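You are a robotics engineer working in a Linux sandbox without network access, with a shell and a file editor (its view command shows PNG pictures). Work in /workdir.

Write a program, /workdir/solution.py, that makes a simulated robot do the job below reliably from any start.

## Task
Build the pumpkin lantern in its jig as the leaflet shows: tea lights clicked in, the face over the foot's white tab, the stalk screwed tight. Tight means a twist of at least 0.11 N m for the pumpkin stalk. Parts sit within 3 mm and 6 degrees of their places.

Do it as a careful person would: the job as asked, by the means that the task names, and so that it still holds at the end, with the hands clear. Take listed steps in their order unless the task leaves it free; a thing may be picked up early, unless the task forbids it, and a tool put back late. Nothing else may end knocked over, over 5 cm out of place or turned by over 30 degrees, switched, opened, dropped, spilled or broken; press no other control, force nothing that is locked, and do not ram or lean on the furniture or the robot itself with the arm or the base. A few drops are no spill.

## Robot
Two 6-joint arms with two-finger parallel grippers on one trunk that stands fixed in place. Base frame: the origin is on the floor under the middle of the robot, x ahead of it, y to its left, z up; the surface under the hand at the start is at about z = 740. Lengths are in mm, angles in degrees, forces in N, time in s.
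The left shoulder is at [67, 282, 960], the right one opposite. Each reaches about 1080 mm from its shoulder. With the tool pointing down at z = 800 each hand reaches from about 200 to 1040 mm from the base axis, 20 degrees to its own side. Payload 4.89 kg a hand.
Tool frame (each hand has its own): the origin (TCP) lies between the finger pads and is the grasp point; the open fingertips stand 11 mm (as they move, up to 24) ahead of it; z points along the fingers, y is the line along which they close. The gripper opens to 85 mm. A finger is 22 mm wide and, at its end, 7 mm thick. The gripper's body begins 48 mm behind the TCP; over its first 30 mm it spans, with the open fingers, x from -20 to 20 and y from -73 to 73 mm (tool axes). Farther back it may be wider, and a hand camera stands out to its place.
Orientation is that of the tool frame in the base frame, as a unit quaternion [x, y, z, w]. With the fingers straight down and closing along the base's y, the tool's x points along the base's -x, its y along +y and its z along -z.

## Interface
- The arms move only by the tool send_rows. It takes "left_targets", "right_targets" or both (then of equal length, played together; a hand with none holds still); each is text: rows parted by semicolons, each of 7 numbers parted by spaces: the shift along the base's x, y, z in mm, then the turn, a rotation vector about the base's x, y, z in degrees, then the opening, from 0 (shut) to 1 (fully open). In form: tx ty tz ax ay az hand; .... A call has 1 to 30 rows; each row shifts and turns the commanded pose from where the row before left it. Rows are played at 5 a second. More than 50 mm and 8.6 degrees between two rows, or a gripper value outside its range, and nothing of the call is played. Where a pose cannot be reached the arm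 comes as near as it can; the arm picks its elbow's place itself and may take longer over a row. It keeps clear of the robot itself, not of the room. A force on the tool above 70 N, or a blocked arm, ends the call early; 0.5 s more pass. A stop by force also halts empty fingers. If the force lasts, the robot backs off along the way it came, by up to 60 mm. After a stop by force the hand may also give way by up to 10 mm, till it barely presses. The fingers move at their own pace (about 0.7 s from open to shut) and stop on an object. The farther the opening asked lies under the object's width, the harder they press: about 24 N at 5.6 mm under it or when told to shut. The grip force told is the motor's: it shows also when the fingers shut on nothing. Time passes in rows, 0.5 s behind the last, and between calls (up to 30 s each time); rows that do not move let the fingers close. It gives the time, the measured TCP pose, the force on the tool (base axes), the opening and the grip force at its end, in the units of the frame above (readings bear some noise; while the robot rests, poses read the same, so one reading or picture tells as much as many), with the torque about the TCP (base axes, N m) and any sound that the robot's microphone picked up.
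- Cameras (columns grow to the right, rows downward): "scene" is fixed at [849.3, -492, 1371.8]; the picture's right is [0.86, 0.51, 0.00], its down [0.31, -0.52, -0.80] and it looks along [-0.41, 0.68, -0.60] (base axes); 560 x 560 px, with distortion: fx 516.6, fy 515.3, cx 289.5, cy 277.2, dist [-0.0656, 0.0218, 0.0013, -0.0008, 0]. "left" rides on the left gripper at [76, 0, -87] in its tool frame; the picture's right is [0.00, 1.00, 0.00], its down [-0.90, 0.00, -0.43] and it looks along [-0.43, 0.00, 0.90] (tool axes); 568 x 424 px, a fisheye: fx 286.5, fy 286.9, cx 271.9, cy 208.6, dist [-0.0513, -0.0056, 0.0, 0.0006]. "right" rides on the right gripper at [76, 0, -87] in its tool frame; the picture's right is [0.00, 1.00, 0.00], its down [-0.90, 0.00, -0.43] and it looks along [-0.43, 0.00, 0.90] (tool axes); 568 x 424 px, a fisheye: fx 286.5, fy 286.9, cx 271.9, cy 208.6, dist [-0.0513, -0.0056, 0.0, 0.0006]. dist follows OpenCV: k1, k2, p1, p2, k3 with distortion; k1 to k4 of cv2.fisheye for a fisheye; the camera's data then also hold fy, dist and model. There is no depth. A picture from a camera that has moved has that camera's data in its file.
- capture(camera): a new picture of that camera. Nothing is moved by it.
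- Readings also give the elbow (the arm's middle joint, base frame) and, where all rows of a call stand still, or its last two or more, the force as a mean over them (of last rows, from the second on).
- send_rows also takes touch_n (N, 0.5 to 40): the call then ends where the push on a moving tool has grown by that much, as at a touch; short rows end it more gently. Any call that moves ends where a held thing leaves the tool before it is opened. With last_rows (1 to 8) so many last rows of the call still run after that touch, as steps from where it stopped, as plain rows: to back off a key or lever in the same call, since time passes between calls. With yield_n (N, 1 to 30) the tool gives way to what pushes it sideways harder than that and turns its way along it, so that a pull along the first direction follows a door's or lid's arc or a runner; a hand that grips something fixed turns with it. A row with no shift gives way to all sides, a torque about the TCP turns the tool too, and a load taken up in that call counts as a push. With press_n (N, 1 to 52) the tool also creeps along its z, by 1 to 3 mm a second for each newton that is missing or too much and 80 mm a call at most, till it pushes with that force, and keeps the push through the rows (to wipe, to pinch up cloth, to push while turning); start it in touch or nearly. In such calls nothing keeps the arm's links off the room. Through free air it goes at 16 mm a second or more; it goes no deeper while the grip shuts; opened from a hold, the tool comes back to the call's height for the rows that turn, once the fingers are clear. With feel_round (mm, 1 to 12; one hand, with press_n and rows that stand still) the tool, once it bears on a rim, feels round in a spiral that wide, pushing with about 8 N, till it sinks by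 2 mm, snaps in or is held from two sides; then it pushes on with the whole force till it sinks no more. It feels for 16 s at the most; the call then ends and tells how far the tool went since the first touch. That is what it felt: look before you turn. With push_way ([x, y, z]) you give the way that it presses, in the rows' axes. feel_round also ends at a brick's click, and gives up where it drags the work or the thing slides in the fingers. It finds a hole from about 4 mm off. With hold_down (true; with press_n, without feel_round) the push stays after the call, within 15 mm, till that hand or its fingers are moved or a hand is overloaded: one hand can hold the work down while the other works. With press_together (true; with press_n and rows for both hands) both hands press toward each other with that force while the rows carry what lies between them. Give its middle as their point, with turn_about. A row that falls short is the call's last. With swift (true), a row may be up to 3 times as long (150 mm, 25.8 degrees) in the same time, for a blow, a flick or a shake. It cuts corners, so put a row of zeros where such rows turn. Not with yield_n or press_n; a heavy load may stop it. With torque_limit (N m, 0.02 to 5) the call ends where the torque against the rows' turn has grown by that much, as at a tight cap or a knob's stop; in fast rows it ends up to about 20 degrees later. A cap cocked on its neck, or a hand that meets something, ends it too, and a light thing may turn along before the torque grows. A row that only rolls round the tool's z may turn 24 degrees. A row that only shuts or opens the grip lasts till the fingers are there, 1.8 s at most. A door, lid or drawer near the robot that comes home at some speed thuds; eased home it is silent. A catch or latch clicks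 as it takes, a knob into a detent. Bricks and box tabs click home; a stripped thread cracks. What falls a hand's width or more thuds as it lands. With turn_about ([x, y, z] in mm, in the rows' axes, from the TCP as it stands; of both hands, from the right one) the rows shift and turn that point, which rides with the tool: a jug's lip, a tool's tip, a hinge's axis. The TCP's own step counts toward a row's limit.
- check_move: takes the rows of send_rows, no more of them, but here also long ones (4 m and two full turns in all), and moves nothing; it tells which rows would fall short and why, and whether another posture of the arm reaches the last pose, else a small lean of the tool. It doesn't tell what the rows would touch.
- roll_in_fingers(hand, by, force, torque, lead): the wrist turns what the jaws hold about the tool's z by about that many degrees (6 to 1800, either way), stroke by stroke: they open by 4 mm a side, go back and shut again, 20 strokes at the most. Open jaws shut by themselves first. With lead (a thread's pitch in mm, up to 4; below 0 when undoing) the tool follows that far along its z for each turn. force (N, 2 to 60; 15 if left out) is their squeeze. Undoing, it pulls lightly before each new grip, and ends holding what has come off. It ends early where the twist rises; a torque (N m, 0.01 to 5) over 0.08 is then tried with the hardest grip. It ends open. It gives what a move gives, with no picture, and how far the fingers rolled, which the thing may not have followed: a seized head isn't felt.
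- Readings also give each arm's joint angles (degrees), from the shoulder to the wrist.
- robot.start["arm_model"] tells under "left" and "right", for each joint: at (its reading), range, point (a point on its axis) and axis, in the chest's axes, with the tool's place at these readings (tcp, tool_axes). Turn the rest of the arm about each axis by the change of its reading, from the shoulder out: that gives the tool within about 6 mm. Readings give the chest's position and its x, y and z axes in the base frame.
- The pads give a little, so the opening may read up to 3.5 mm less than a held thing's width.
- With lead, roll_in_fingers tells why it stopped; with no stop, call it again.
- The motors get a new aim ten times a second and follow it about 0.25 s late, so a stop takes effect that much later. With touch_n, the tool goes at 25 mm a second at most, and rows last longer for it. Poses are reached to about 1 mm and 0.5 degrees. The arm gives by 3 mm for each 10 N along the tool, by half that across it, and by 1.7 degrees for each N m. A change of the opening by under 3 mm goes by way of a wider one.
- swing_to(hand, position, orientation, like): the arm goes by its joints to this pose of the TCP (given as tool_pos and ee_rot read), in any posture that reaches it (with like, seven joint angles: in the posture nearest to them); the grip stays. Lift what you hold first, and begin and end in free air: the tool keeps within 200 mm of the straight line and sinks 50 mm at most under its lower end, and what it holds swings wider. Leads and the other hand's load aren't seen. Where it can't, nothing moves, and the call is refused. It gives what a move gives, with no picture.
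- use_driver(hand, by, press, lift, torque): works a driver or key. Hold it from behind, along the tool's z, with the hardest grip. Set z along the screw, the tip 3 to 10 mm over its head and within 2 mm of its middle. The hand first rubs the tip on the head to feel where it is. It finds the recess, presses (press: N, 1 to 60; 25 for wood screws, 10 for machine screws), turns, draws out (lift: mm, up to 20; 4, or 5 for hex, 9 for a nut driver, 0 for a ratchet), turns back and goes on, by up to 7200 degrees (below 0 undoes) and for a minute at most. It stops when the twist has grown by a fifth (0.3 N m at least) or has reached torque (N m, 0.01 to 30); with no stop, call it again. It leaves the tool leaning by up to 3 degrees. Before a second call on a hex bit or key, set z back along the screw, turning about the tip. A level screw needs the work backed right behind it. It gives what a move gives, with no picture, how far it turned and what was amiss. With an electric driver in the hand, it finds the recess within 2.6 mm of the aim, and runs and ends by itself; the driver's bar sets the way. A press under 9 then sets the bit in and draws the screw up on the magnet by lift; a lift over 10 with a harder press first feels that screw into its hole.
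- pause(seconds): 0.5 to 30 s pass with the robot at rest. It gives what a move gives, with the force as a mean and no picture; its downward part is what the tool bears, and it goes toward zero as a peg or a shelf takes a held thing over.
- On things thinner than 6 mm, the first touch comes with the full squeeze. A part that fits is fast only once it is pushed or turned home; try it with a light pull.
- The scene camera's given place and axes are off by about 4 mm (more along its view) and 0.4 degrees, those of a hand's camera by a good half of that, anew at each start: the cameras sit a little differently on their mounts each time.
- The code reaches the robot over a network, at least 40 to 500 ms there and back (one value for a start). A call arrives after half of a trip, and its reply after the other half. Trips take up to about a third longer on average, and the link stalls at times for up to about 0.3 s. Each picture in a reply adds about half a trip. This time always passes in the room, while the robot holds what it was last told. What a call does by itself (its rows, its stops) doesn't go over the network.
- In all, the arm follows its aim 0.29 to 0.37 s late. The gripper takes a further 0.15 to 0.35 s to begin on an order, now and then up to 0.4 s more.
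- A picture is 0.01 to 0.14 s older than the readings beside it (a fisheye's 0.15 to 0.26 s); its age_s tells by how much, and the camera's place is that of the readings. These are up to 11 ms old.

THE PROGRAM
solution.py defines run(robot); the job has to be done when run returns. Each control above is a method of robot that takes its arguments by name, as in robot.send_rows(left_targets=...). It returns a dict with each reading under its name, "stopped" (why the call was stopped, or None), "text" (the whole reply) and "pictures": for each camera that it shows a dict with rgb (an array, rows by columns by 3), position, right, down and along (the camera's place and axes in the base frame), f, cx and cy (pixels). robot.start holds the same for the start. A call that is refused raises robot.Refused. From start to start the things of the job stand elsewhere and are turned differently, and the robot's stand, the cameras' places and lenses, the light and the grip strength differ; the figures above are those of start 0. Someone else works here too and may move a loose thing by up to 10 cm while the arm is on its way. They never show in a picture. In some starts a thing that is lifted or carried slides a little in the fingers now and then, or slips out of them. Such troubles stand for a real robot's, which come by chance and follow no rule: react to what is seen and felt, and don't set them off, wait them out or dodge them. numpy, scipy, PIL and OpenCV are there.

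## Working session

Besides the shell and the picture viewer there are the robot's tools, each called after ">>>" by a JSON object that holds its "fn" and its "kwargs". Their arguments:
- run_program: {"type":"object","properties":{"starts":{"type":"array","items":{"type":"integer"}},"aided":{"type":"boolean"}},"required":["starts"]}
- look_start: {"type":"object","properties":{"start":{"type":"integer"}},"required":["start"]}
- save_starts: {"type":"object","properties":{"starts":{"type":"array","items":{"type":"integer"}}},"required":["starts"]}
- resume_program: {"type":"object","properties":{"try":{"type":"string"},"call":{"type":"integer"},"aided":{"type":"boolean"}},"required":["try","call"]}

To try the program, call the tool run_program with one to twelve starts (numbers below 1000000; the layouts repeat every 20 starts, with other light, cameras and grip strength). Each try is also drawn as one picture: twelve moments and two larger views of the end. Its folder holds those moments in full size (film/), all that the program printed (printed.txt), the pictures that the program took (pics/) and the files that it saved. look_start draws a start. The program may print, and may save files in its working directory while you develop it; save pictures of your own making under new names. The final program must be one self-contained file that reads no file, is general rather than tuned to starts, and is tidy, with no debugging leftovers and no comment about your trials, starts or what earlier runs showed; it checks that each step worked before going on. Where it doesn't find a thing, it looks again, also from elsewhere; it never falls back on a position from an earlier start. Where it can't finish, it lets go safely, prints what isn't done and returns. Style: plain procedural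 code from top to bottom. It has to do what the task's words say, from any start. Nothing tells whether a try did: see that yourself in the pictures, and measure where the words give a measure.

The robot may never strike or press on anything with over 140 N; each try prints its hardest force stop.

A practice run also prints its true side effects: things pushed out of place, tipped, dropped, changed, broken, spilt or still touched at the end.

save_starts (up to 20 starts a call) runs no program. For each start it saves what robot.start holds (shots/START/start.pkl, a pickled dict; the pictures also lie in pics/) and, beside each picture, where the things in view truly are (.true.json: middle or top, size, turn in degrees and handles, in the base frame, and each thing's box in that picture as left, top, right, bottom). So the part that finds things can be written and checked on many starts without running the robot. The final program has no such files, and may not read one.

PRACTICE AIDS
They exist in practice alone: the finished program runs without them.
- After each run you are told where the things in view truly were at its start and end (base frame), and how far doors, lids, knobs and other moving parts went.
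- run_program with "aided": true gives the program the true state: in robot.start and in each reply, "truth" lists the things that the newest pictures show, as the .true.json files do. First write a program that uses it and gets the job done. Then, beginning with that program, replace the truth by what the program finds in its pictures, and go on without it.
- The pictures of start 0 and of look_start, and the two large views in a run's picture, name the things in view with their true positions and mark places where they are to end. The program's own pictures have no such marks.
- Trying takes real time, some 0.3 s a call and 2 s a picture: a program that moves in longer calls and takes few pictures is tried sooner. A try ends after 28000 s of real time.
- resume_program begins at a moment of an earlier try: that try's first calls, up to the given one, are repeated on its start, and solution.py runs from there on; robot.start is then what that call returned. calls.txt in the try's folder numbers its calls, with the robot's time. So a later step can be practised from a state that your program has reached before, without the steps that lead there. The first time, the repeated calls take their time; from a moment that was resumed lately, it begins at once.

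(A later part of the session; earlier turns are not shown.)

```bash
cd /workdir && cat src/d_handle.py src/e_steps.py src/wrap.py
```

```text
# ---------------------------------------------------------------- finding a part and taking it up

def look_at(position, side, distance, z=1000.0):
    """A picture of a place on the table, with the camera off to that side of it."""
    return look_from(np.append(position[:2], z) + distance * heading(side), side + 180)


def nearest(poses, place):
    return min(poses, key=lambda pose: apart(pose, place))


def locate(name, expected):
    """Finds a part on the table, near its last known place or else anywhere. Gives its pose and the views."""
    foot = state["foot"]
    if expected is not None:
        place, near_side = expected[:3, 3], facing(expected[:3, 3]) + 180
        views = [look_at(place, near_side + side, 75) for side in (40, -40)]
        found = find_parts(name, views, place, 30)
        if found and apart(found[0], expected) < 5:
            return found[0], views
        print(f"The {name} is not where it was; looking around.")
        views += [look_at(place, near_side + side, 110, SURVEY_Z) for side in (-70, 70)]
        found = find_parts(name, views, place, 200)
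        if found:
            state["survey"] = []
            return nearest(found, expected), views
    state["survey"] = views = survey(foot)
    found = find_parts(name, views, foot[:3, 3], 500)
    if not found:
        raise RuntimeError(f"the {name} was not found standing on the table")
    return found[0], views


def with_face(shell, views):
    """The shell's pose with its true yaw; looks at its other sides if the views don't show the face."""
    views = list(views)
    yaw, match = face_yaw(views, shell)
    for side in (115, -115):
        if match < 0.75:
            views.append(look_at(shell[:3, 3], facing(shell[:3, 3]) + 180 + side, 80, SURVEY_Z))
            yaw, match = face_yaw(views, shell)
    print("   face", yaw, round(match, 2))  # DEV
    return flat_pose(*shell[:2, 3], yaw)


def approach_width(name):
    return PARTS[name]["width"] + 17


def hand_points(width):
    """Points a little outside the open hand, in the tool frame."""
    half, tip = width / 2, fingertip(width)
    section = [(half + 2, tip), (half + 11, tip), (half + 17, tip - 14), (half + 28, tip - 34), (78, -55), (78, -85)]
    points = [(x, side * y, z) for y, z in section for x in (-16, 0, 16) for side in (-1, 1)]
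    points += [(x, y, z) for x, z in ((-60, -80), (62, -80), (82, -80), (104, -84), (104, -116)) for y in (-18, 0, 18)]
    return np.array(points, float)


def grasp_pose(name, part, yaw, lean):
    """The tool's pose for gripping an upright part, with a leaning finger's low corner clear of the ledge."""
    spec = PARTS[name]
    pose = hand_pose(part[:3, 3] + spec["grip"] * UP, yaw, lean)
    room = (spec["grip"] - spec["ledge"] - 1) / max(np.sin(np.radians(abs(lean))), 1e-6)
    return make_pose(carried(pose, (np.sign(lean) * max(0, 11 - room), 0, -fingertip(spec["width"]))), pose[:3, :3])


def workable(pose, z=TRAVEL_Z):
    return reachable(pose) and reachable(above(pose, z))


def carry_height(name):
    return TRAVEL_Z + 45 * (name == "shell")


def clearest(name, part, views, options):
    """Of grasps, each with a cost of its own, the workable one that keeps the hand farthest from other things."""
    options = [(pose, cost) for pose, cost in options if workable(pose, carry_height(name))]
    if not options:
        raise RuntimeError(f"the {name} is out of reach")
    points = np.array([carried(pose, hand_points(approach_width(name))) for pose, _ in options])
    fresh = openness(views, points)
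    ever = np.maximum(fresh, openness(state["survey"] or views, points))
    beside = np.linalg.norm(points[..., :2] - part[:2, 3], axis=-1) > PARTS[name]["radius"] + 6
    low = points[..., 2] < TABLE + 45
    costs = (beside * np.where(low, 1 - fresh, 0.8 * (1 - ever) + 0.05 * (1 - fresh))).sum(1) + [cost for _, cost in options]
    print("   grasp", name, "cost", round(costs.min(), 2), "yaw", round(yaw_of(options[np.argmin(costs)][0])), "direct", options[np.argmin(costs)][1] < 1)  # DEV
    return options[np.argmin(costs)]


def choose_grasp(name, part, views, seat):
    """The best grasp, and whether the part can be put in with it or must be stood nearer first."""
    options, regrasp_cost = [], 4
    for lean in (PARTS[name]["lean"], 8, -8, 16, -16, 24, -24, 32, -32):
        for change in range(-160, 161, 10):
            pose = grasp_pose(name, part, facing(part[:3, 3]) + change, lean)
            direct = lean == PARTS[name]["lean"] and seating_pose(name, seat, inverse(pose) @ part) is not None
            options.append((pose, abs(change) / 200 + (0 if direct else regrasp_cost + abs(lean) / 8)))
    pose, cost = clearest(name, part, views, options)
    return pose, cost < regrasp_cost


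def holding(name):
    return state["opening"] == 0 and abs(grip_width() - PARTS[name]["width"]) < 4


def let_go(name):
    set_opening(approach_width(name) - 5)
    rise()


def grasp(name, part, pose):
    """Grips the part with about that tool pose. Gives the part's pose in the tool frame, or None."""
    state["opening"] = approach_width(name)
    travel(pose)
    if move(shifted(pose, 50 * UP), step=5, touch_n=5):
        return None
    play([[0.0] * 6])
    seen, share = fit_pose(name, [look()], part, (8, 5, 3, 2, 2))
    print("   hover", np.round(seen[:2, 3], 2), round(share, 2))  # DEV
    if share < 0.45 or apart(seen, part) > 6:
        return None
    pose = shifted(pose, seen[:3, 3] - part[:3, 3])
    settle(shifted(pose, 36 * UP), within=1.0)
    if move(pose, step=4, touch_n=4):
        return None
    settle(pose, within=0.5)
    set_opening(0)
    if not holding(name):
        let_go(name)
        return None
    across = tool()[:3, 1] * [1, 1, 0]
    centred = shifted(seen, across * (across @ (tool()[:3, 3] - seen[:3, 3])))
    gripped, share = fit_pose(name, [look()], centred, (4, 3, 2, 2))
    print("   gripped", np.round(inverse(tool())[:3, :3] @ (gripped - centred)[:3, 3], 2), round(share, 2), "w", grip_width(), np.round((inverse(tool()) @ gripped)[:3, 3], 2))  # DEV
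    if share > 0.55 and apart(gripped, centred) < 2:
        centred = shifted(centred, (gripped - centred)[:3, 3])
    return inverse(tool()) @ centred


def fit_slide(name, view, held):
    """How far the held part is down and turned in the fingers, and how well that fits the picture."""
    seen = sighting(view, PARTS[name]["outline"], lambda numbers: view["tool"] @ held @ flat_pose(*numbers[:3], z=-numbers[3]))
    yaws = (0, -12, 12, -24, 24) if name == "collar" else (0,)
    spread = (0.05, 0.05, 5 if name == "collar" else 1e-3, 3)
    fits = [fit_outlines([seen], (0, 0, yaw, down), spread, (3, 2, 2)) for yaw in yaws for down in (0, 3, 6, 9)]
    numbers, share = max(fits, key=lambda fit: fit[1])
    return numbers[2], numbers[3], share


def check_hold(name, held):
    """The part's pose in the fingers now, or None if it has ridden up, hangs askew or can't be made out."""
    view = look()
    if name == "tea light":
        hide(view, carried(state["foot"], [5 * heading(angle) + z * UP for angle in range(0, 360, 45) for z in (22, POST_TOP)]))
    turned, down, share = fit_slide(name, view, held)
    print("   hold", round(turned, 1), round(down, 1), round(share, 2), "w", grip_width())  # DEV
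    if share < 0.45 or down < -2:
        return None
    return held @ flat_pose(0, 0, turned * (abs(turned) > 3), -down * (abs(down) > 1.5))


def carry(name, goal):
    """Carries the held part to the tool pose. False if it has left the fingers."""
    if cross_over(goal, carry_height(name), step=30) or move(goal, step=30):
        play([[0.0] * 6] * 4)
        if holding(name):
            raise RuntimeError(f"the arm was stopped while carrying the {name}")
    return holding(name)


def free_spots(views, near, length=0):
    """Poses on the table, the best first, with bare cloth round them and for that length along their x."""
    steps = np.arange(-400, 400.1, 5)
    points = grid(near[0, 3] + steps, near[1, 3] + steps, TABLE + 3)
    room = 5 * ndimage.distance_transform_edt(np.pad(openness(views, points) > 0.3, 1))[1:-1, 1:-1]
    reach = np.linalg.norm(points[..., :2] - shoulder()[:2], axis=-1)
    yaws = np.arange(0, 360 if length else 1, 15)
    least = [np.min([ndimage.shift(room, -along / 5 * heading(yaw)[1::-1], order=0) for along in np.linspace(0, length, 5)], 0)
             for yaw in yaws]
    scores = np.minimum(least, 85) - 0.05 * np.linalg.norm(points - near[:3, 3], axis=-1)
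    scores[:, (reach < 330) | (reach > 830)] = -np.inf
    order = np.unravel_index(np.argsort(-scores[:, ::2, ::2], axis=None)[:5000], scores[:, ::2, ::2].shape)
    return [flat_pose(*points[2 * row, 2 * column, :2], yaws[index]) for index, row, column in zip(*order)]


def set_down(name, goal):
    """Lowers the held part onto the table, at about that tool pose, and lets go."""
    if carry(name, shifted(goal, 45 * UP)):
        move(shifted(goal, 8 * UP), step=4, touch_n=3) or move(shifted(goal, -12 * UP), step=1, touch_n=3)
    if not holding(name):
        print(f"The {name} slipped out of the fingers.")
    elif tool()[2, 3] > goal[2, 3] + 20:
        raise RuntimeError(f"the {name} could not be set down")
    let_go(name)


def put_down(name, held, spot):
    """Stands the held part on the table at the spot. Gives where it is then expected."""
    goals = [spot @ flat_pose(0, 0, yaw, 0) @ inverse(held) for yaw in range(0, 360, 10)]
    goals = [goal for goal in goals if workable(goal, carry_height(name))] or goals
    set_down(name, min(goals, key=lambda pose: abs(wrist_spin(tool(), pose))))
    return spot


def tip_over(name, views, near):
    """Sets the held part down with the hand leaning far back, so that it comes to stand. Gives about where."""
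    for spot in free_spots(views, near, length=240):
        goal = hand_pose(spot[:3, 3] + PARTS[name]["release"] * UP, yaw_of(spot), TIPPING_LEAN)
        base, _, stretch, _ = arm_posture(goal)
        if -100 < wrapped(yaw_of(spot) - base) < 20 and stretch > 280 and workable(goal):
            if carry(name, hand_pose(above(goal)[:3, 3], yaw_of(spot))):
                set_down(name, goal)
            return spot
    raise RuntimeError(f"there is no room to turn the {name} over")


# ---------------------------------------------------------------- putting the parts in

SEARCH = [radius * heading(360.0 * k / count) for radius, count in ((0, 1), (0.9, 6), (1.8, 9), (2.7, 12)) for k in range(count)]
STALK_ENTRY = 132.0
STALK_SEAT = 125.0
THREAD_PITCH = 1.25
TIGHT_TORQUE = 0.18


def seating_pose(name, seat, held):
    """The tool's pose that brings the held part onto its seat, or None if there is none within reach."""
    if name == "shell":
        yaws = [0]
    elif name == "collar":
        yaws = range(0, 360, 72)
    else:
        yaws = range(0, 360, 4)
    goals = [seat @ flat_pose(0, 0, yaw, 0) @ inverse(held) for yaw in yaws]
    if name == "tea light":
        outward = bearing(seat[:3, 3] - state["foot"][:3, 3])
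        goals = sorted(goals, key=lambda pose: abs(wrapped(yaw_of(pose) - outward)))[:7]
    else:
        goals = sorted(goals, key=lambda pose: abs(arm_posture(pose)[1] + 155 * (name == "stalk")))
    return next((goal for goal in goals if workable(goal, carry_height(name))), None)


def lower_into(name, goal, held):
    """Lowers the held part till it is seated. Where it meets a rim, lifts it a little and tries beside."""
    seat = goal @ held
    stuck_at, tried, offset, middle = np.inf, 0, np.zeros(3), np.zeros(3)
    for hop in range(45):
        move(shifted(goal, offset - 4 * UP), step=0.8, touch_n=2.5)
        gap = tool()[2, 3] - goal[2, 3]
        print("   lower", np.round(offset[:2], 1), "off", np.round((tool() - goal)[:3, 3], 2), state["heard"])  # DEV
        if PARTS[name]["slack"] <= gap < PARTS[name]["chamfer"]:
            move(shifted(tool(), -9 * UP), step=0.6, touch_n=7)
            gap = tool()[2, 3] - goal[2, 3]
            print("   nudge off", np.round((tool() - goal)[:3, 3], 2), state["heard"])  # DEV
        if not holding(name):
            return False
        if gap < PARTS[name]["slack"] or "snap" in state["heard"]:
            return True
        if hop % 4 == 1:
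            held = check_hold(name, held)
            if held is None:
                return False
            slide = (seat @ inverse(held) - goal)[:3, 3]
            goal, gap = seat @ inverse(held), gap - slide[2]
            if np.linalg.norm(slide) > 1:
                stuck_at, offset = np.inf, np.zeros(3)
        if gap < stuck_at - 3:
            stuck_at, tried, middle = gap, 0, offset
        tried += 1
        if tried == len(SEARCH):
            break
        move(shifted(tool(), 2 * UP))
        offset = middle + SEARCH[tried]
        settle(shifted(goal, offset + (gap + 2) * UP), within=0.4)
    return False


def click_in(seat):
    """Grips the tea light higher up, clear of the socket's rim, and pushes it down till it has clicked."""
    width = PARTS["tea light"]["width"]
    for force in (8, 12, 16):
        set_opening(width + 10)
        settle(at_height(tool(), seat[2, 3] + 13 + fingertip(width)), within=0.6)
        set_opening(0)
        move(shifted(tool(), -8 * UP), step=0.6, touch_n=force)
        print("   click", round(tool()[2, 3] - seat[2, 3] - fingertip(width), 1), state["heard"])  # DEV
        if "snap" in state["heard"]:
            return
    raise RuntimeError("the tea light did not click in")


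def start_thread():
    """Presses the stalk onto the post and turns it, gripping anew, till the thread has drawn it down."""
    start, sunk = tool(), 0.0
    for stroke in range(4):
        if stroke:
            set_opening(PARTS["stalk"]["width"] + 10)
            settle(shifted(start, -sunk * UP), within=0.4)
            set_opening(0)
        if not holding("stalk"):
            return None
        play([[0.0] * 6] * 3, press_n=5)
        before = tool()[2, 3]
        angle = 160 - arm_posture(tool())[1]
        play([[0, 0, 0, 0, 0, -angle / 28]] * 28, press_n=5, torque_limit=TIGHT_TORQUE)
        sunk += before - tool()[2, 3]
        print("   stroke", round(angle), "touch", round(before - start[2, 3], 2), "sank", round(before - tool()[2, 3], 2), state["reading"]["stopped"])  # DEV
        if sunk > 1.5:
            return sunk
    return None


def tighten(bottom):
    """Turns the stalk down its thread, from that height of its underside, till it is tight on the collar."""
    set_opening(PARTS["stalk"]["width"] + 10)
    for _ in range(6):
        axis = at_height(state["foot"], TABLE + max(bottom - 3, STALK_SEAT))
        settle(grasp_pose("stalk", axis, facing(axis[:3, 3]), 0))
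        state["reading"] = state["robot"].roll_in_fingers(hand="right", by=1440, force=15, torque=TIGHT_TORQUE, lead=THREAD_PITCH)
        state["aim"] = tool()[:3, 3]
        bottom -= THREAD_PITCH * state["reading"].get("fingers rolled", 0) / 360
        print("   rolled", state["reading"].get("fingers rolled"), round(bottom, 1), state["reading"]["stopped"], state["reading"].get("heard"))  # DEV
        if "torque" in (state["reading"]["stopped"] or "") and bottom < STALK_SEAT + 1.5:
            return
    raise RuntimeError("the stalk did not come tight")


def inspect(covered):
    """A picture from the tab's side. The foot has play in the jig, so its pose is measured anew."""
    foot = state["foot"]
    view = look_at(foot[:3, 3], yaw_of(foot) - 90, 150 if covered else 70, 960.0)
    seen = sighting(view, covered_foot_outline if covered else foot_outline, lambda numbers: flat_pose(*numbers))
    numbers, share = fit_outlines([seen], [*foot[:2, 3], yaw_of(foot)], (1, 1, 1), (4, 3, 2, 2))
    print("   foot", np.round(numbers, 2), round(share, 2))  # DEV
    if share > 0.6:
        state["foot"] = flat_pose(*numbers)
    return view


def seen_turn(name, seat, view):
    """By how much a part on its seat is turned from where it belongs, or None if it isn't seen there."""
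    seat = state["foot"] @ seat
    pose, share = fit_pose(name, [view], seat)
    turned = 0.0
    if name == "shell":
        turned = wrapped(face_yaw([view], pose)[0] - yaw_of(seat))
    elif name == "collar":
        turned = wrapped(yaw_of(pose) - yaw_of(seat), 72)
    print("   sits", name, np.round((inverse(seat) @ pose)[:2, 3], 2), round(share, 2), "turned", round(turned, 1))  # DEV
    return turned if share > 0.45 and apart(pose, seat) < 5 else None


def straighten(name, pose, angle):
    """Grips a seated part as it was let go, and turns it about the post. Gives the tool's new pose."""
    state["opening"] = approach_width(name)
    travel(pose)
    if move(shifted(pose, 5 * UP), step=4, touch_n=4) or not settle(pose):
        return pose
    set_opening(0)
    if holding(name):
        turned = make_pose(tool()[:3, 3], turn(z=angle) @ tool()[:3, :3])
        move(shifted(tool(), 1.5 * UP), shifted(turned, 1.5 * UP))
        move(shifted(turned, -4 * UP), step=0.6, touch_n=3)
        pose = tool()
    let_go(name)
    return pose


def check_seated(name, seat):
    """Lets go of a part that was put in, looks at it, and turns it true if it is askew."""
    pose = tool()
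    let_go(name)
    for attempt in range(4):
        turned = seen_turn(name, seat, inspect(covered=name != "tea light"))
        if turned is not None and abs(turned) < 2 + attempt:
            return True
        if turned is not None and attempt < 3:
            pose = straighten(name, pose, -turned)
    return False


def put_in(name, seat, held):
    """Takes the held part to its seat and puts it in. False if it is still in the hand, or lost."""
    entry = {"tea light": 12, "shell": 34}.get(name, TABLE + POST_TOP + 8 - seat[2, 3])
    if not carry(name, at_height(seating_pose(name, seat, held), carry_height(name))):
        return False
    held = check_hold(name, held)
    goal = None if held is None else seating_pose(name, seat, held)
    if goal is None:
        return False
    state["heard"] = ""
    settle(above(shifted(goal, entry * UP), carry_height(name) - 15), within=1.0)
    if move(shifted(goal, entry * UP), step=5, touch_n=4) or not settle(shifted(goal, entry * UP)):
        return False
    if not lower_into(name, goal, held):
        return False
    if name == "stalk":
        sunk = start_thread()
        if sunk is not None:
            tighten(STALK_ENTRY - sunk)
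        return sunk is not None
    if name == "tea light":
        click_in(seat)
    else:
        move(shifted(tool(), -8 * UP), step=0.6, touch_n=4)
    print("   home", np.round((tool() - goal)[:3, 3], 2), state["heard"])  # DEV
    return True


def build_step(name, seat, expected):
    """Fetches a part and puts it in; the seat is its pose in the foot's frame."""
    for _ in range(8):
        print(name, "t", state["reading"]["t"])  # DEV
        part, views = locate(name, expected)
        if name == "shell":
            part = with_face(part, views + state["survey"])
        expected = part
        pose, direct = choose_grasp(name, part, views, state["foot"] @ seat)
        held = grasp(name, part, pose)
        if held is None:
            continue
        state["load"] = name, held, part
        if not direct:
            expected = put_down(name, held, free_spots(views, part)[0])
            continue
        if put_in(name, state["foot"] @ seat, held):
            if check_seated(name, at_height(seat, STALK_SEAT) if name == "stalk" else seat):
                return
            raise RuntimeError(f"the {name} does not sit right")
        if holding(name):
            expected = put_down(name, held, part)
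        else:
            print(f"The {name} slipped out of the fingers.")
    raise RuntimeError(f"the {name} could not be put in")


STEPS = [("tea light", flat_pose(SOCKET_X, 0, z=16)), ("tea light", flat_pose(-SOCKET_X, 0, z=16)),
         ("shell", flat_pose(0, 0, z=14)), ("lid", flat_pose(0, 0, z=101)),
         ("collar", flat_pose(0, 0, z=116)), ("stalk", flat_pose(0, 0, z=STALK_ENTRY))]


def set_up():
    """Finds the jig, makes room, calibrates the camera and gives the places of the parts in sight."""
    jig = find_jig()
    park_left_arm(jig)
    state["survey"] = survey(jig)
    state["foot"] = calibrate(jig, state["survey"])
    return {name: find_parts(name, state["survey"], jig[:3, 3], 500) for name in PARTS}


def withdraw():
    """Stands what the hand still holds back on the table, and lifts the hand clear."""
    try:
        if state["load"] and holding(state["load"][0]):
            put_down(*state["load"])
        move(above(tool(), SURVEY_Z))
    except (RuntimeError, state["robot"].Refused) as trouble:
        print(f"The hand could not be cleared: {trouble}.")


def run(robot):
    state.update(robot=robot, reading=robot.start, opening=FULL_OPENING, mount=np.eye(4), heard="", load=None)
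    state.update(aim=tool()[:3, 3], obstacles=[(tool("left")[:3, 3], 200)])
    done = 0
    try:
        places = set_up()
        for name, seat in STEPS:
            build_step(name, seat, places[name].pop(0) if places[name] else None)
            done += 1
        print("The lantern is built.")
    except (RuntimeError, robot.Refused) as trouble:
        print(f"Stopped: {trouble}. Not done: {', '.join(name for name, _ in STEPS[done:])}.")
    withdraw()


# ---- development wrapper
import pickle as _pickle, time as _time, traceback as _tb
_run = run
LIMIT = 1200
class _Logged:
    def __init__(self, robot):
        self._r = robot; self.start = robot.start; self.Refused = robot.Refused; self.log = []; self.last = robot.start; self.n = 0
    def __getattr__(self, name):
        def f(**k):
            if self.last['t'] > LIMIT: raise KeyError('dev time limit')
            r = getattr(self._r, name)(**k); self.n += 1
            if name == 'capture':
                import inspect
                tag = '/'.join(fr.function for fr in inspect.stack()[2:5])
                self.log.append(dict(tag=tag, n=self.n, pic=r['pictures'][k['camera']], truth=r.get('truth'), mount=state['mount'].copy(),
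                                     r={a: b for a, b in self.last.items() if a not in ('pictures', 'truth', 'arm_model', 'text')}))
            elif 'right_tool_pos' in r:
                self.last = r
                with open('moves.txt', 'a') as fh:
                    print(self.n, name, {a: (b if not isinstance(b, str) else (b.count(';') + 1, b.split(';')[0])) for a, b in k.items()}, '\n    t', r['t'], r['right_tool_pos'], 'F', r['right_contact_force'], 'T', r['right_wrist_torque'], 'w', r['right_gripper_width'], r['right_grip_force'], 'q7', r['right_joint angles'][-1],
                          r['stopped'] or '', {a: b for a, b in r.items() if not a.startswith(('left_', 'right_', 'chest')) and a not in ('text', 'truth', 'pictures', 't', 'stopped') and 'joints allow' not in a} or '', file=fh)
            return r
        return f
def run(robot):
    L = _Logged(robot); t0 = _time.time(); c0 = _time.process_time()
    import contextlib, io
    buf = io.StringIO()
    try:
        with contextlib.redirect_stdout(buf):
            _run(L)
    except Exception as e:
        buf.write('   ' + ' < '.join('%s:%d' % (f.name, f.lineno) for f in _tb.extract_tb(e.__traceback__)[::-1]) + '\n' + repr(e) + '\n')
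    finally:
        open('out.txt', 'w').write(buf.getvalue())
        print(' | '.join(x for x in buf.getvalue().split('\n') if x and not x.startswith((' ', 'mount')) and ' t ' not in x)[-300:])
        _pickle.dump(dict(start={a: b for a, b in robot.start.items() if a != 'pictures'}, log=L.log), open('log.pkl', 'wb'))
        print('wall %.0f cpu %.0f sim %.0f calls %d pics %d' % (_time.time() - t0, _time.process_time() - c0, L.last['t'], L.n, len(L.log)))
```

```bash
cd /workdir; ls runs | tail -30; tail -90 solution.py
```

```text
025_start201
025_start202
025_start203
025_start204
025_start205
025_start206
025_start207
025_start208
025_start209
025_start210
025_start211
027_start210
028_start210
029_start118
029_start153
029_start175
029_start187
029_start210
029_start212
029_start213
029_start214
029_start215
029_start216
029_start217
029_start218
030_start0
031_start0
031_start14
031_start3
031_start8
        if not direct:
            expected = put_down(name, held, free_spots(views, part)[0])
            continue
        if put_in(name, state["foot"] @ seat, held):
            if check_seated(name, at_height(seat, STALK_SEAT) if name == "stalk" else seat):
                return
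            raise RuntimeError(f"the {name} does not sit right")
        if holding(name):
            expected = put_down(name, held, part)
        else:
            print(f"The {name} slipped out of the fingers.")
    raise RuntimeError(f"the {name} could not be put in")


STEPS = [("tea light", flat_pose(SOCKET_X, 0, z=16)), ("tea light", flat_pose(-SOCKET_X, 0, z=16)),
         ("shell", flat_pose(0, 0, z=14)), ("lid", flat_pose(0, 0, z=101)),
         ("collar", flat_pose(0, 0, z=116)), ("stalk", flat_pose(0, 0, z=STALK_ENTRY))]


def set_up():
    """Finds the jig, makes room, calibrates the camera and gives the places of the parts in sight."""
    jig = find_jig()
    park_left_arm(jig)
    state["survey"] = survey(jig)
    state["foot"] = calibrate(jig, state["survey"])
    return {name: find_parts(name, state["survey"], jig[:3, 3], 500) for name in PARTS}


def withdraw():
    """Stands what the hand still holds back on the table, and lifts the hand clear."""
    try:
        if state["load"] and holding(state["load"][0]):
            put_down(*state["load"])
        move(above(tool(), SURVEY_Z))
    except (RuntimeError, state["robot"].Refused) as trouble:
        print(f"The hand could not be cleared: {trouble}.")


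def run(robot):
    state.update(robot=robot, reading=robot.start, opening=FULL_OPENING, mount=np.eye(4), heard="", load=None)
    state.update(aim=tool()[:3, 3], obstacles=[(tool("left")[:3, 3], 200)])
    done = 0
    try:
        places = set_up()
        for name, seat in STEPS:
            build_step(name, seat, places[name].pop(0) if places[name] else None)
            done += 1
        print("The lantern is built.")
    except (RuntimeError, robot.Refused) as trouble:
        print(f"Stopped: {trouble}. Not done: {', '.join(name for name, _ in STEPS[done:])}.")
    withdraw()


# ---- development wrapper
import pickle as _pickle, time as _time, traceback as _tb
_run = run
LIMIT = 1200
class _Logged:
    def __init__(self, robot):
        self._r = robot; self.start = robot.start; self.Refused = robot.Refused; self.log = []; self.last = robot.start; self.n = 0
    def __getattr__(self, name):
        def f(**k):
            if self.last['t'] > LIMIT: raise KeyError('dev time limit')
            r = getattr(self._r, name)(**k); self.n += 1
            if name == 'capture':
                import inspect
                tag = '/'.join(fr.function for fr in inspect.stack()[2:5])
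                self.log.append(dict(tag=tag, n=self.n, pic=r['pictures'][k['camera']], truth=r.get('truth'), mount=state['mount'].copy(),
                                     r={a: b for a, b in self.last.items() if a not in ('pictures', 'truth', 'arm_model', 'text')}))
            elif 'right_tool_pos' in r:
                self.last = r
                with open('moves.txt', 'a') as fh:
                    print(self.n, name, {a: (b if not isinstance(b, str) else (b.count(';') + 1, b.split(';')[0])) for a, b in k.items()}, '\n    t', r['t'], r['right_tool_pos'], 'F', r['right_contact_force'], 'T', r['right_wrist_torque'], 'w', r['right_gripper_width'], r['right_grip_force'], 'q7', r['right_joint angles'][-1],
                          r['stopped'] or '', {a: b for a, b in r.items() if not a.startswith(('left_', 'right_', 'chest')) and a not in ('text', 'truth', 'pictures', 't', 'stopped') and 'joints allow' not in a} or '', file=fh)
            return r
        return f
def run(robot):
    L = _Logged(robot); t0 = _time.time(); c0 = _time.process_time()
    import contextlib, io
    buf = io.StringIO()
    try:
        with contextlib.redirect_stdout(buf):
            _run(L)
    except Exception as e:
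        buf.write('   ' + ' < '.join('%s:%d' % (f.name, f.lineno) for f in _tb.extract_tb(e.__traceback__)[::-1]) + '\n' + repr(e) + '\n')
    finally:
        open('out.txt', 'w').write(buf.getvalue())
        print(' | '.join(x for x in buf.getvalue().split('\n') if x and not x.startswith((' ', 'mount')) and ' t ' not in x)[-300:])
        _pickle.dump(dict(start={a: b for a, b in robot.start.items() if a != 'pictures'}, log=L.log), open('log.pkl', 'wb'))
        print('wall %.0f cpu %.0f sim %.0f calls %d pics %d' % (_time.time() - t0, _time.process_time() - c0, L.last['t'], L.n, len(L.log)))
```

```bash
cd /workdir && ls -t dev | head -8; cat dev/e7.py; cat dev/t33.py; cat dev/lg.py; cat dev/st.py; cat runs/031_start3/out.txt; diff <(cat dev/main.py) <(cat src/a_base.py src/b_jig.py src/c_parts.py src/d_handle.py src/e_steps.py) | head -40
```

```text
t33.py
t32.py
main.py
lg.py
a.png
t31.py
t30.py
t29.py
def run(robot):
    S['robot']=robot; S['r']=robot.start
    def c(tag): 
        r=call('capture',camera='scene'); print('   ',[(t['name'][-5:],t['centre'],t['yaw'],t['tilt']) for t in r['truth'] if t['name'] in('pumpkin stalk','leaf collar','pumpkin shell','pumpkin lid')])
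    show('start',S['r']); c('')
    for i in range(3):
        r=call('roll_in_fingers',hand=H,by=720,force=15,torque=0.15,lead=1.25); show('roll',r); print(r['text'].split('chest axes')[1][60:]); print(r['right_joint angles']); c(''); snap(H,'roll')
    dump()
from lg import *
import main as M
sv=lambda L:[i for i,l in enumerate(L) if 'survey' in l['tag']]
cases=[]
for r,k in (('0',-7),('8',-7),('14',-7),('0',0),('8',0),('14',0),('3',0)):
    d=load('runs/031_start'+r); L=d['log']; I=sv(L); I=I[k:] if k else I[7:14]
    for sel in (I,[I[-1]+1,I[-1]+2]) if k else (I,):
        V=[view_of(L[i]) for i in sel]; t=[t for t in truths(V) if t['name']=='pumpkin lid'][0]
        cases.append((V,flat_pose(*t['centre'][:2]),t['tilt']))
print([c[2] for c in cases])
def score(f):
    PARTS['lid']['outline']=f
    return np.round([fit_pose('lid',V,P)[1] for V,P,t in cases],2)
print('upright',score(lid_outline))
for r in (28,29):
  for lo,hi in ((0,10),(1,10),(2,10),(0,8),(2,8)):
    print(r,lo,hi,score(lambda eye:np.vstack([cylinder_outline(r,lo,hi,ANY,eye),arc(4.5,15,ANY,spacing=1)])))
for r,z in ((24,15),(25,15),(26,15),(25,12),(25,10),(26,10)):
    print('ring',r,z,score(lambda eye:np.vstack([arc(r,z,ANY),arc(4.5,15,ANY,spacing=1)])))
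from main import *
import pickle, types, glob, sys, time
def load(run):
    d=pickle.load(open(run+'/log.pkl','rb')); s=d['start']
    state.update(robot=types.SimpleNamespace(start=s),reading=s,mount=np.eye(4),obstacles=[],places={})
    return d
def view_of(l,mount=None):
    state['reading']=l['r']; state['mount']=l['mount'] if mount is None else mount
    v=hand_view(l['pic']); v['truth']=l['truth']; v['tag']=l['tag']; v['n']=l['n']; return v
def truths(views):
    T={}
    for v in views:
        for t in v['truth'] or []: T[(t['name'],tuple(t['centre']))]=t
    return list(T.values())
def sheet(ims,cols=3,name='dev/a.png'):
    ims=[np.clip(i,0,255).astype(np.uint8) for i in ims]
    ims=[np.dstack([i]*3) if i.ndim==2 else i for i in ims]
    while len(ims)%cols: ims.append(np.zeros_like(ims[0]))
    cv2.imwrite(name,np.vstack([np.hstack(ims[i:i+cols]) for i in range(0,len(ims),cols)])[:,:,::-1])
def masked(v):
    im=v['rgb'].copy(); im[v['valid']==0]=im[v['valid']==0]*0.6+[0,60,100]; return im
def surveyed(run):
    d=load(run); V=[view_of(l,np.eye(4)) for l in d['log'] if 'find_jig' in l['tag'] or 'survey' in l['tag']][:7]
    T=truths(V); f=[t for t in T if t['name']=='lantern foot'][0]
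    P=np.array(f['centre'])+turn(z=f['yaw'])@[0,13,0]
    foot=calibrate(flat_pose(P[0],P[1],f['yaw']),V)
    return V,T,foot
TN={'tea light':'tea light','shell':'pumpkin shell','lid':'pumpkin lid','collar':'leaf collar','stalk':'pumpkin stalk'}
HT={'tea light':38,'shell':93,'lid':15,'collar':9,'stalk':32}
def crop(v,items,size=420,pad=14):
    U=[]
    for outline,pose in items:
        M=inverse(v['pose'])@pose; U.append(lens(v,carried(M,outline(inverse(M)[:3,3])[:,:3])))
    A=np.vstack(U); c=(A.min(0)+A.max(0))/2; w=(A.max(0)-A.min(0)).max()/2+pad; k=size/2/w
    im=cv2.warpAffine(v['rgb'],np.array([[k,0,size/2-k*c[0]],[0,k,size/2-k*c[1]]]),(size,size),flags=cv2.INTER_CUBIC)
    for u,col in zip(U,[(0,0,255),(0,255,0),(255,0,255)]):
        for p in u: cv2.circle(im,tuple(np.round((p-c)*k+size/2).astype(int)),1,col,-1)
    return im
def hist(run):
    d=load(run)
    for i,l in enumerate(d['log']): print(i,l['n'],l['tag'],l['r']['t'],l['r']['right_tool_pos'],l['r']['right_gripper_width'])
import sys,glob,re,numpy as np
for run in sorted(glob.glob(sys.argv[1])):
    txt=open(run+'/out.txt').read(); parts=re.split(r'\n(?=[\w ]+ t \d)',txt); o=[]
    for p in parts[1:]:
        nm=p[:3]; c=re.search(r'cost ([\d.]+)',p); h=re.search(r'hover .*\] ([\d.]+)',p); s=nm
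        if 'not where' in p: s+='?'
        if c and float(c.group(1))>3 : s+=' c%.0f'%float(c.group(1))
        if 'direct False' in p: s+=' fetch'
        if h and float(h.group(1))<0.7: s+=' h'+h.group(1)
        n=p.count('   lower'); s+=' L%d'%n if n>2 else ''
        hs=[float(x) for x in re.findall(r'hold \S+ \S+ ([\d.]+)',p)]
        if hs and min(hs)<0.58: s+=' hold%.2f'%min(hs)
        dn=[float(x) for x in re.findall(r'hold \S+ (\S+) ',p)]
        if dn and max(np.abs(dn))>1.5: s+=' dn%.1f'%max(dn,key=abs)
        ss=re.findall(r'sits .*\[(.*)\] ([\d.]+) turned (\S+)',p)
        for a,b,t in ss:
            d=np.hypot(*map(float,a.split()))
            if d>2 or float(b)<0.62 or abs(float(t))>=2: s+=' sit(%.1f,%s,%s)'%(d,b,t)
        if 'slipped' in p: s+=' SLIP'
        if not ss: s+=' -'
        o.append(s)
    mv=open(run+'/moves.txt').read()
    print(run[-7:],' | '.join(x for x in o if len(x)>3),'LEANT' if 'leant' in mv else '',set(re.findall(r"'heard': '?([^'}]*)",mv))-{'snap'} or '', set(re.findall(r"stopped in row \d+ \(\w+ hand\): (?!the force on the tool changed|the held)([^;{]{0,50})",mv)) or '')
mount [-1.04, 1.26, -1.33, 0.13, 0.03, -0.04, 530.38, 85.67, -89.96, 0.33, -0.12, 0.04] 0.96
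   cand tea light [355.1 141.7] 0.83 0.89 1.0
   cand tea light [ 504.  -216.5] 0.83 0.9 1.0
   cand shell [520.5 266.3] 1.0 0.81 0.89
   cand lid [291.1  23.7] 1.0 0.95 0.85
   cand collar [497.4 -68.4] 0.92 1.0 1.0
   cand stalk [425.7 -45.9] 1.0 0.96 1.0
   cand stalk [ 401.4 -338.9] 0.87 0.47 0.41
   cand tea light [ 503.8 -216.8] 0.88 0.76 1.0
   grasp tea light cost 0.0 yaw -150 direct True
   hover [ 504.44 -215.7 ] 0.6
   gripped [-1.07  0.04  0.57] 0.59 w 36.0 [3.060e+00 3.000e-02 3.103e+01]
tea light spot [ 454. -167.] -15 
   cand lid [291.4  23.5] 1.0 0.98 0.84
   grasp lid cost 1.0 yaw 150 direct True
   hover [291.05  23.36] 0.87
no grasp lid
   cand collar [497.3 -68.4] 0.87 0.98 1.0
   grasp collar cost 0.0 yaw 20 direct True
   hover [497.75 -68.19] 0.49
   gripped [-0.5   0.03  0.48] 0.48 w 22.4 [ 1.261e+01 -2.000e-02  2.703e+01]
collar spot [ 537. -188.] -15 
```

```bash
cd /workdir && ls runs/031_start0; cat runs/031_start0/out.txt; cat runs/031_start8/out.txt;  cat runs/031_start14/out.txt; grep -l "tip_over" dev/*.py; cat runs/029_start216/out.txt | tail -30
```

```text
calls.txt
film
film.png
log.pkl
moves.txt
out.txt
pics
printed.txt
solution.py
mount [3.21, 0.13, -0.8, -0.18, 0.45, 0.12, 597.46, 152.74, -44.98, 0.3, -0.21, 0.1] 0.91
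   cand tea light [662.1 -88.3] 0.86 0.86 1.0
   cand tea light [716.1 -32.7] 0.79 0.86 1.0
   cand shell [462.9 273.5] 1.0 0.78 0.88
   cand lid [427.7  84.3] 1.0 0.95 1.0
   cand collar [585.2 -51.8] 0.9 0.97 1.0
   cand stalk [485.4   3.4] 1.0 1.0 1.0
   cand stalk [ 811.3 -243.1] 0.86 0.46 0.38
   cand tea light [662.4 -88.4] 0.87 0.71 0.97
   grasp tea light cost 0.0 yaw -140 direct True
   hover [661.86 -88.2 ] 0.78
   gripped [-0.9  -0.46  0.48] 0.59 w 36.2 [ 2.87 -0.42 30.31]
tea light spot [ 612. -148.] 30 
   cand lid [428.2  84.3] 0.55 0.95 1.0
   grasp lid cost 0.08 yaw -70 direct True
   hover [427.42  83.68] 0.84
   gripped [ 1.92 -0.4  -1.85] 0.32 w 56.7 [ 9.98 -0.36 21.78]
lid spot [688.  14.] -90 
   cand collar [585.4 -51.7] 0.87 0.98 0.71
   grasp collar cost 1.21 yaw -50 direct True
   hover [584.79 -52.38] 0.56
   gripped [ 1.22 -0.26 -1.18] 0.49 w 21.1 [14.04 -0.22 25.25]
   set_down:969 < tip_over:988 < run:1263 < run:1299
RuntimeError('the collar could not be set down')
mount [1.03, 0.83, 0.1, -0.65, -0.01, -0.22, 480.18, -265.27, -90.04, 0.17, -0.14, 0.14] 0.95
   cand tea light [ 324.4 -378.3] 0.87 0.85 1.0
   cand tea light [ 470.  -538.9] 0.82 0.88 1.0
   cand shell [ 424.6 -119.3] 1.0 0.85 0.84
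   cand lid [ 271.6 -155.6] 1.0 0.97 1.0
   cand lid [ 694.7 -517.1] 0.77 0.41 0.47
   cand collar [ 294.7 -289. ] 0.91 0.99 1.0
   cand stalk [ 546.8 -477.8] 1.0 1.0 1.0
   cand stalk [ 352.2 -694.7] 0.85 0.43 0.41
   cand tea light [ 324.6 -378.6] 0.85 0.75 0.91
   grasp tea light cost 0.0 yaw 90 direct True
   hover [ 324.36 -378.22] 0.75
   gripped [-2.31  0.01  1.23] 0.68 w 36.1 [ 1.21  0.13 30.62]
tea light spot [ 385. -519.] -15 
   cand lid [ 271.8 -155.5] 1.0 0.97 1.0
   grasp lid cost 1.87 yaw 120 direct True
   hover [ 271.07 -155.05] 0.88
   gripped [-4.06 -0.27  3.91] 0.85 w 57.6 [ 3.77 -0.33 27.47]
lid spot [ 392. -375.] -15 
   cand collar [ 295. -289.] 0.86 0.98 1.0
   grasp collar cost 0.11 yaw -90 direct True
   hover [ 294.72 -289.53] 0.49
   gripped [ 1.47  0.37 -1.4 ] 0.49 w 21.4 [14.12  0.18 25.23]
   set_down:969 < tip_over:988 < run:1263 < run:1299
RuntimeError('the collar could not be set down')
mount [-1.76, 0.61, -5.57, -0.15, 0.07, 0.06, 631.53, 46.06, -44.98, 0.35, 0.09, 0.11] 0.95
   cand tea light [ 593.9 -113.9] 0.88 0.85 1.0
   cand tea light [392.9 -27.5] 0.81 0.85 1.0
   cand shell [479.3 164.3] 1.0 0.8 0.86
   cand lid [362.3  57.2] 1.0 0.98 1.0
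   cand lid [855.2 124.6] 0.85 0.41 0.5
   cand collar [700.4 -70.4] 0.89 0.97 1.0
   cand collar [773.2 314.7] 0.82 0.4 0.49
   cand stalk [ 856.1 -117.1] 1.0 1.0 1.0
   cand stalk [ 845.4 -347.7] 0.87 0.46 0.38
   cand tea light [ 594.7 -113.9] 0.89 0.7 0.75
   grasp tea light cost 0.07 yaw 130 direct True
   hover [ 594.6  -114.05] 0.8
   gripped [-2.29  0.23  1.23] 0.66 w 35.5 [ 1.71  0.07 31.33]
tea light spot [ 545. -104.] -45 
   cand lid [363.1  57.2] 0.55 0.96 1.0
   grasp lid cost 2.51 yaw -170 direct True
   hover [362.49  56.74] 0.9
   gripped [-3.14  0.23  3.01] 0.93 w 56.6 [ 5.    0.37 27.64]
lid spot [453. -13.] -45 
   cand collar [700.7 -70.3] 0.86 0.97 0.83
   grasp collar cost 0.41 yaw 100 direct True
   hover [701.28 -69.81] 0.53
   gripped [ 1.8  -0.1  -1.74] 0.49 w 21.2 [14.3  -0.1  24.85]
   set_down:969 < tip_over:988 < run:1263 < run:1299
RuntimeError('the collar could not be set down')
dev/main.py
   gripped [-0.31 -0.06  0.  ] 0.57 w 57.6 [  0.54   0.51 102.  ]
   hold -0.0 -0.8 0.85 w 57.4
   lower [0. 0.] off [0.12 0.46 0.1 ] 
   home [0.12 0.56 0.1 ] 
   foot [597.35  81.38 -45.21] 0.94
   sits shell [0.4  1.89] 1.0 turned 4.2
   foot [597.26  81.33 -45.05] 0.94
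   sits shell [-0.46  1.65] 1.0 turned -0.4
lid t 286.8
   cand lid [434.  -66.4] 0.51 0.96 0.96
   grasp lid cost 2.51 yaw -87 direct True
   hover [434.1  -67.07] 1.0
   gripped [-0.05  0.09 -0.  ] 0.97 w 57.5 [-0.33  0.09 26.8 ]
   hold -0.0 -0.4 0.95 w 57.5
   lower [0. 0.] off [-0.39  0.18  0.1 ] 
   home [-0.39  0.18  0.1 ] 
   foot [597.11  81.62 -45.05] 1.0
   sits lid [-0.36  0.52] 0.66 turned 0.0
collar t 353.4
   cand collar [859.    3.3] 0.9 1.0 1.0
   grasp collar cost 5.05 yaw 28 direct False
   hover [859.33   3.36] 0.74
   gripped [-0.52  0.12  0.07] 0.6 w 21.5 [ 3.95  0.07 27.82]
The collar slipped out of the fingers.
collar t 384.4
The collar is not where it was; looking around.
   cand collar [859.3  16. ] 0.96 0.69 1.0
   cand collar [859.9  17. ] 0.98 0.67 1.0
   cand collar [750.8 395.9] 0.97 0.5 0.16
Stopped: the collar was not found standing on the table. Not done: collar, stalk.
```

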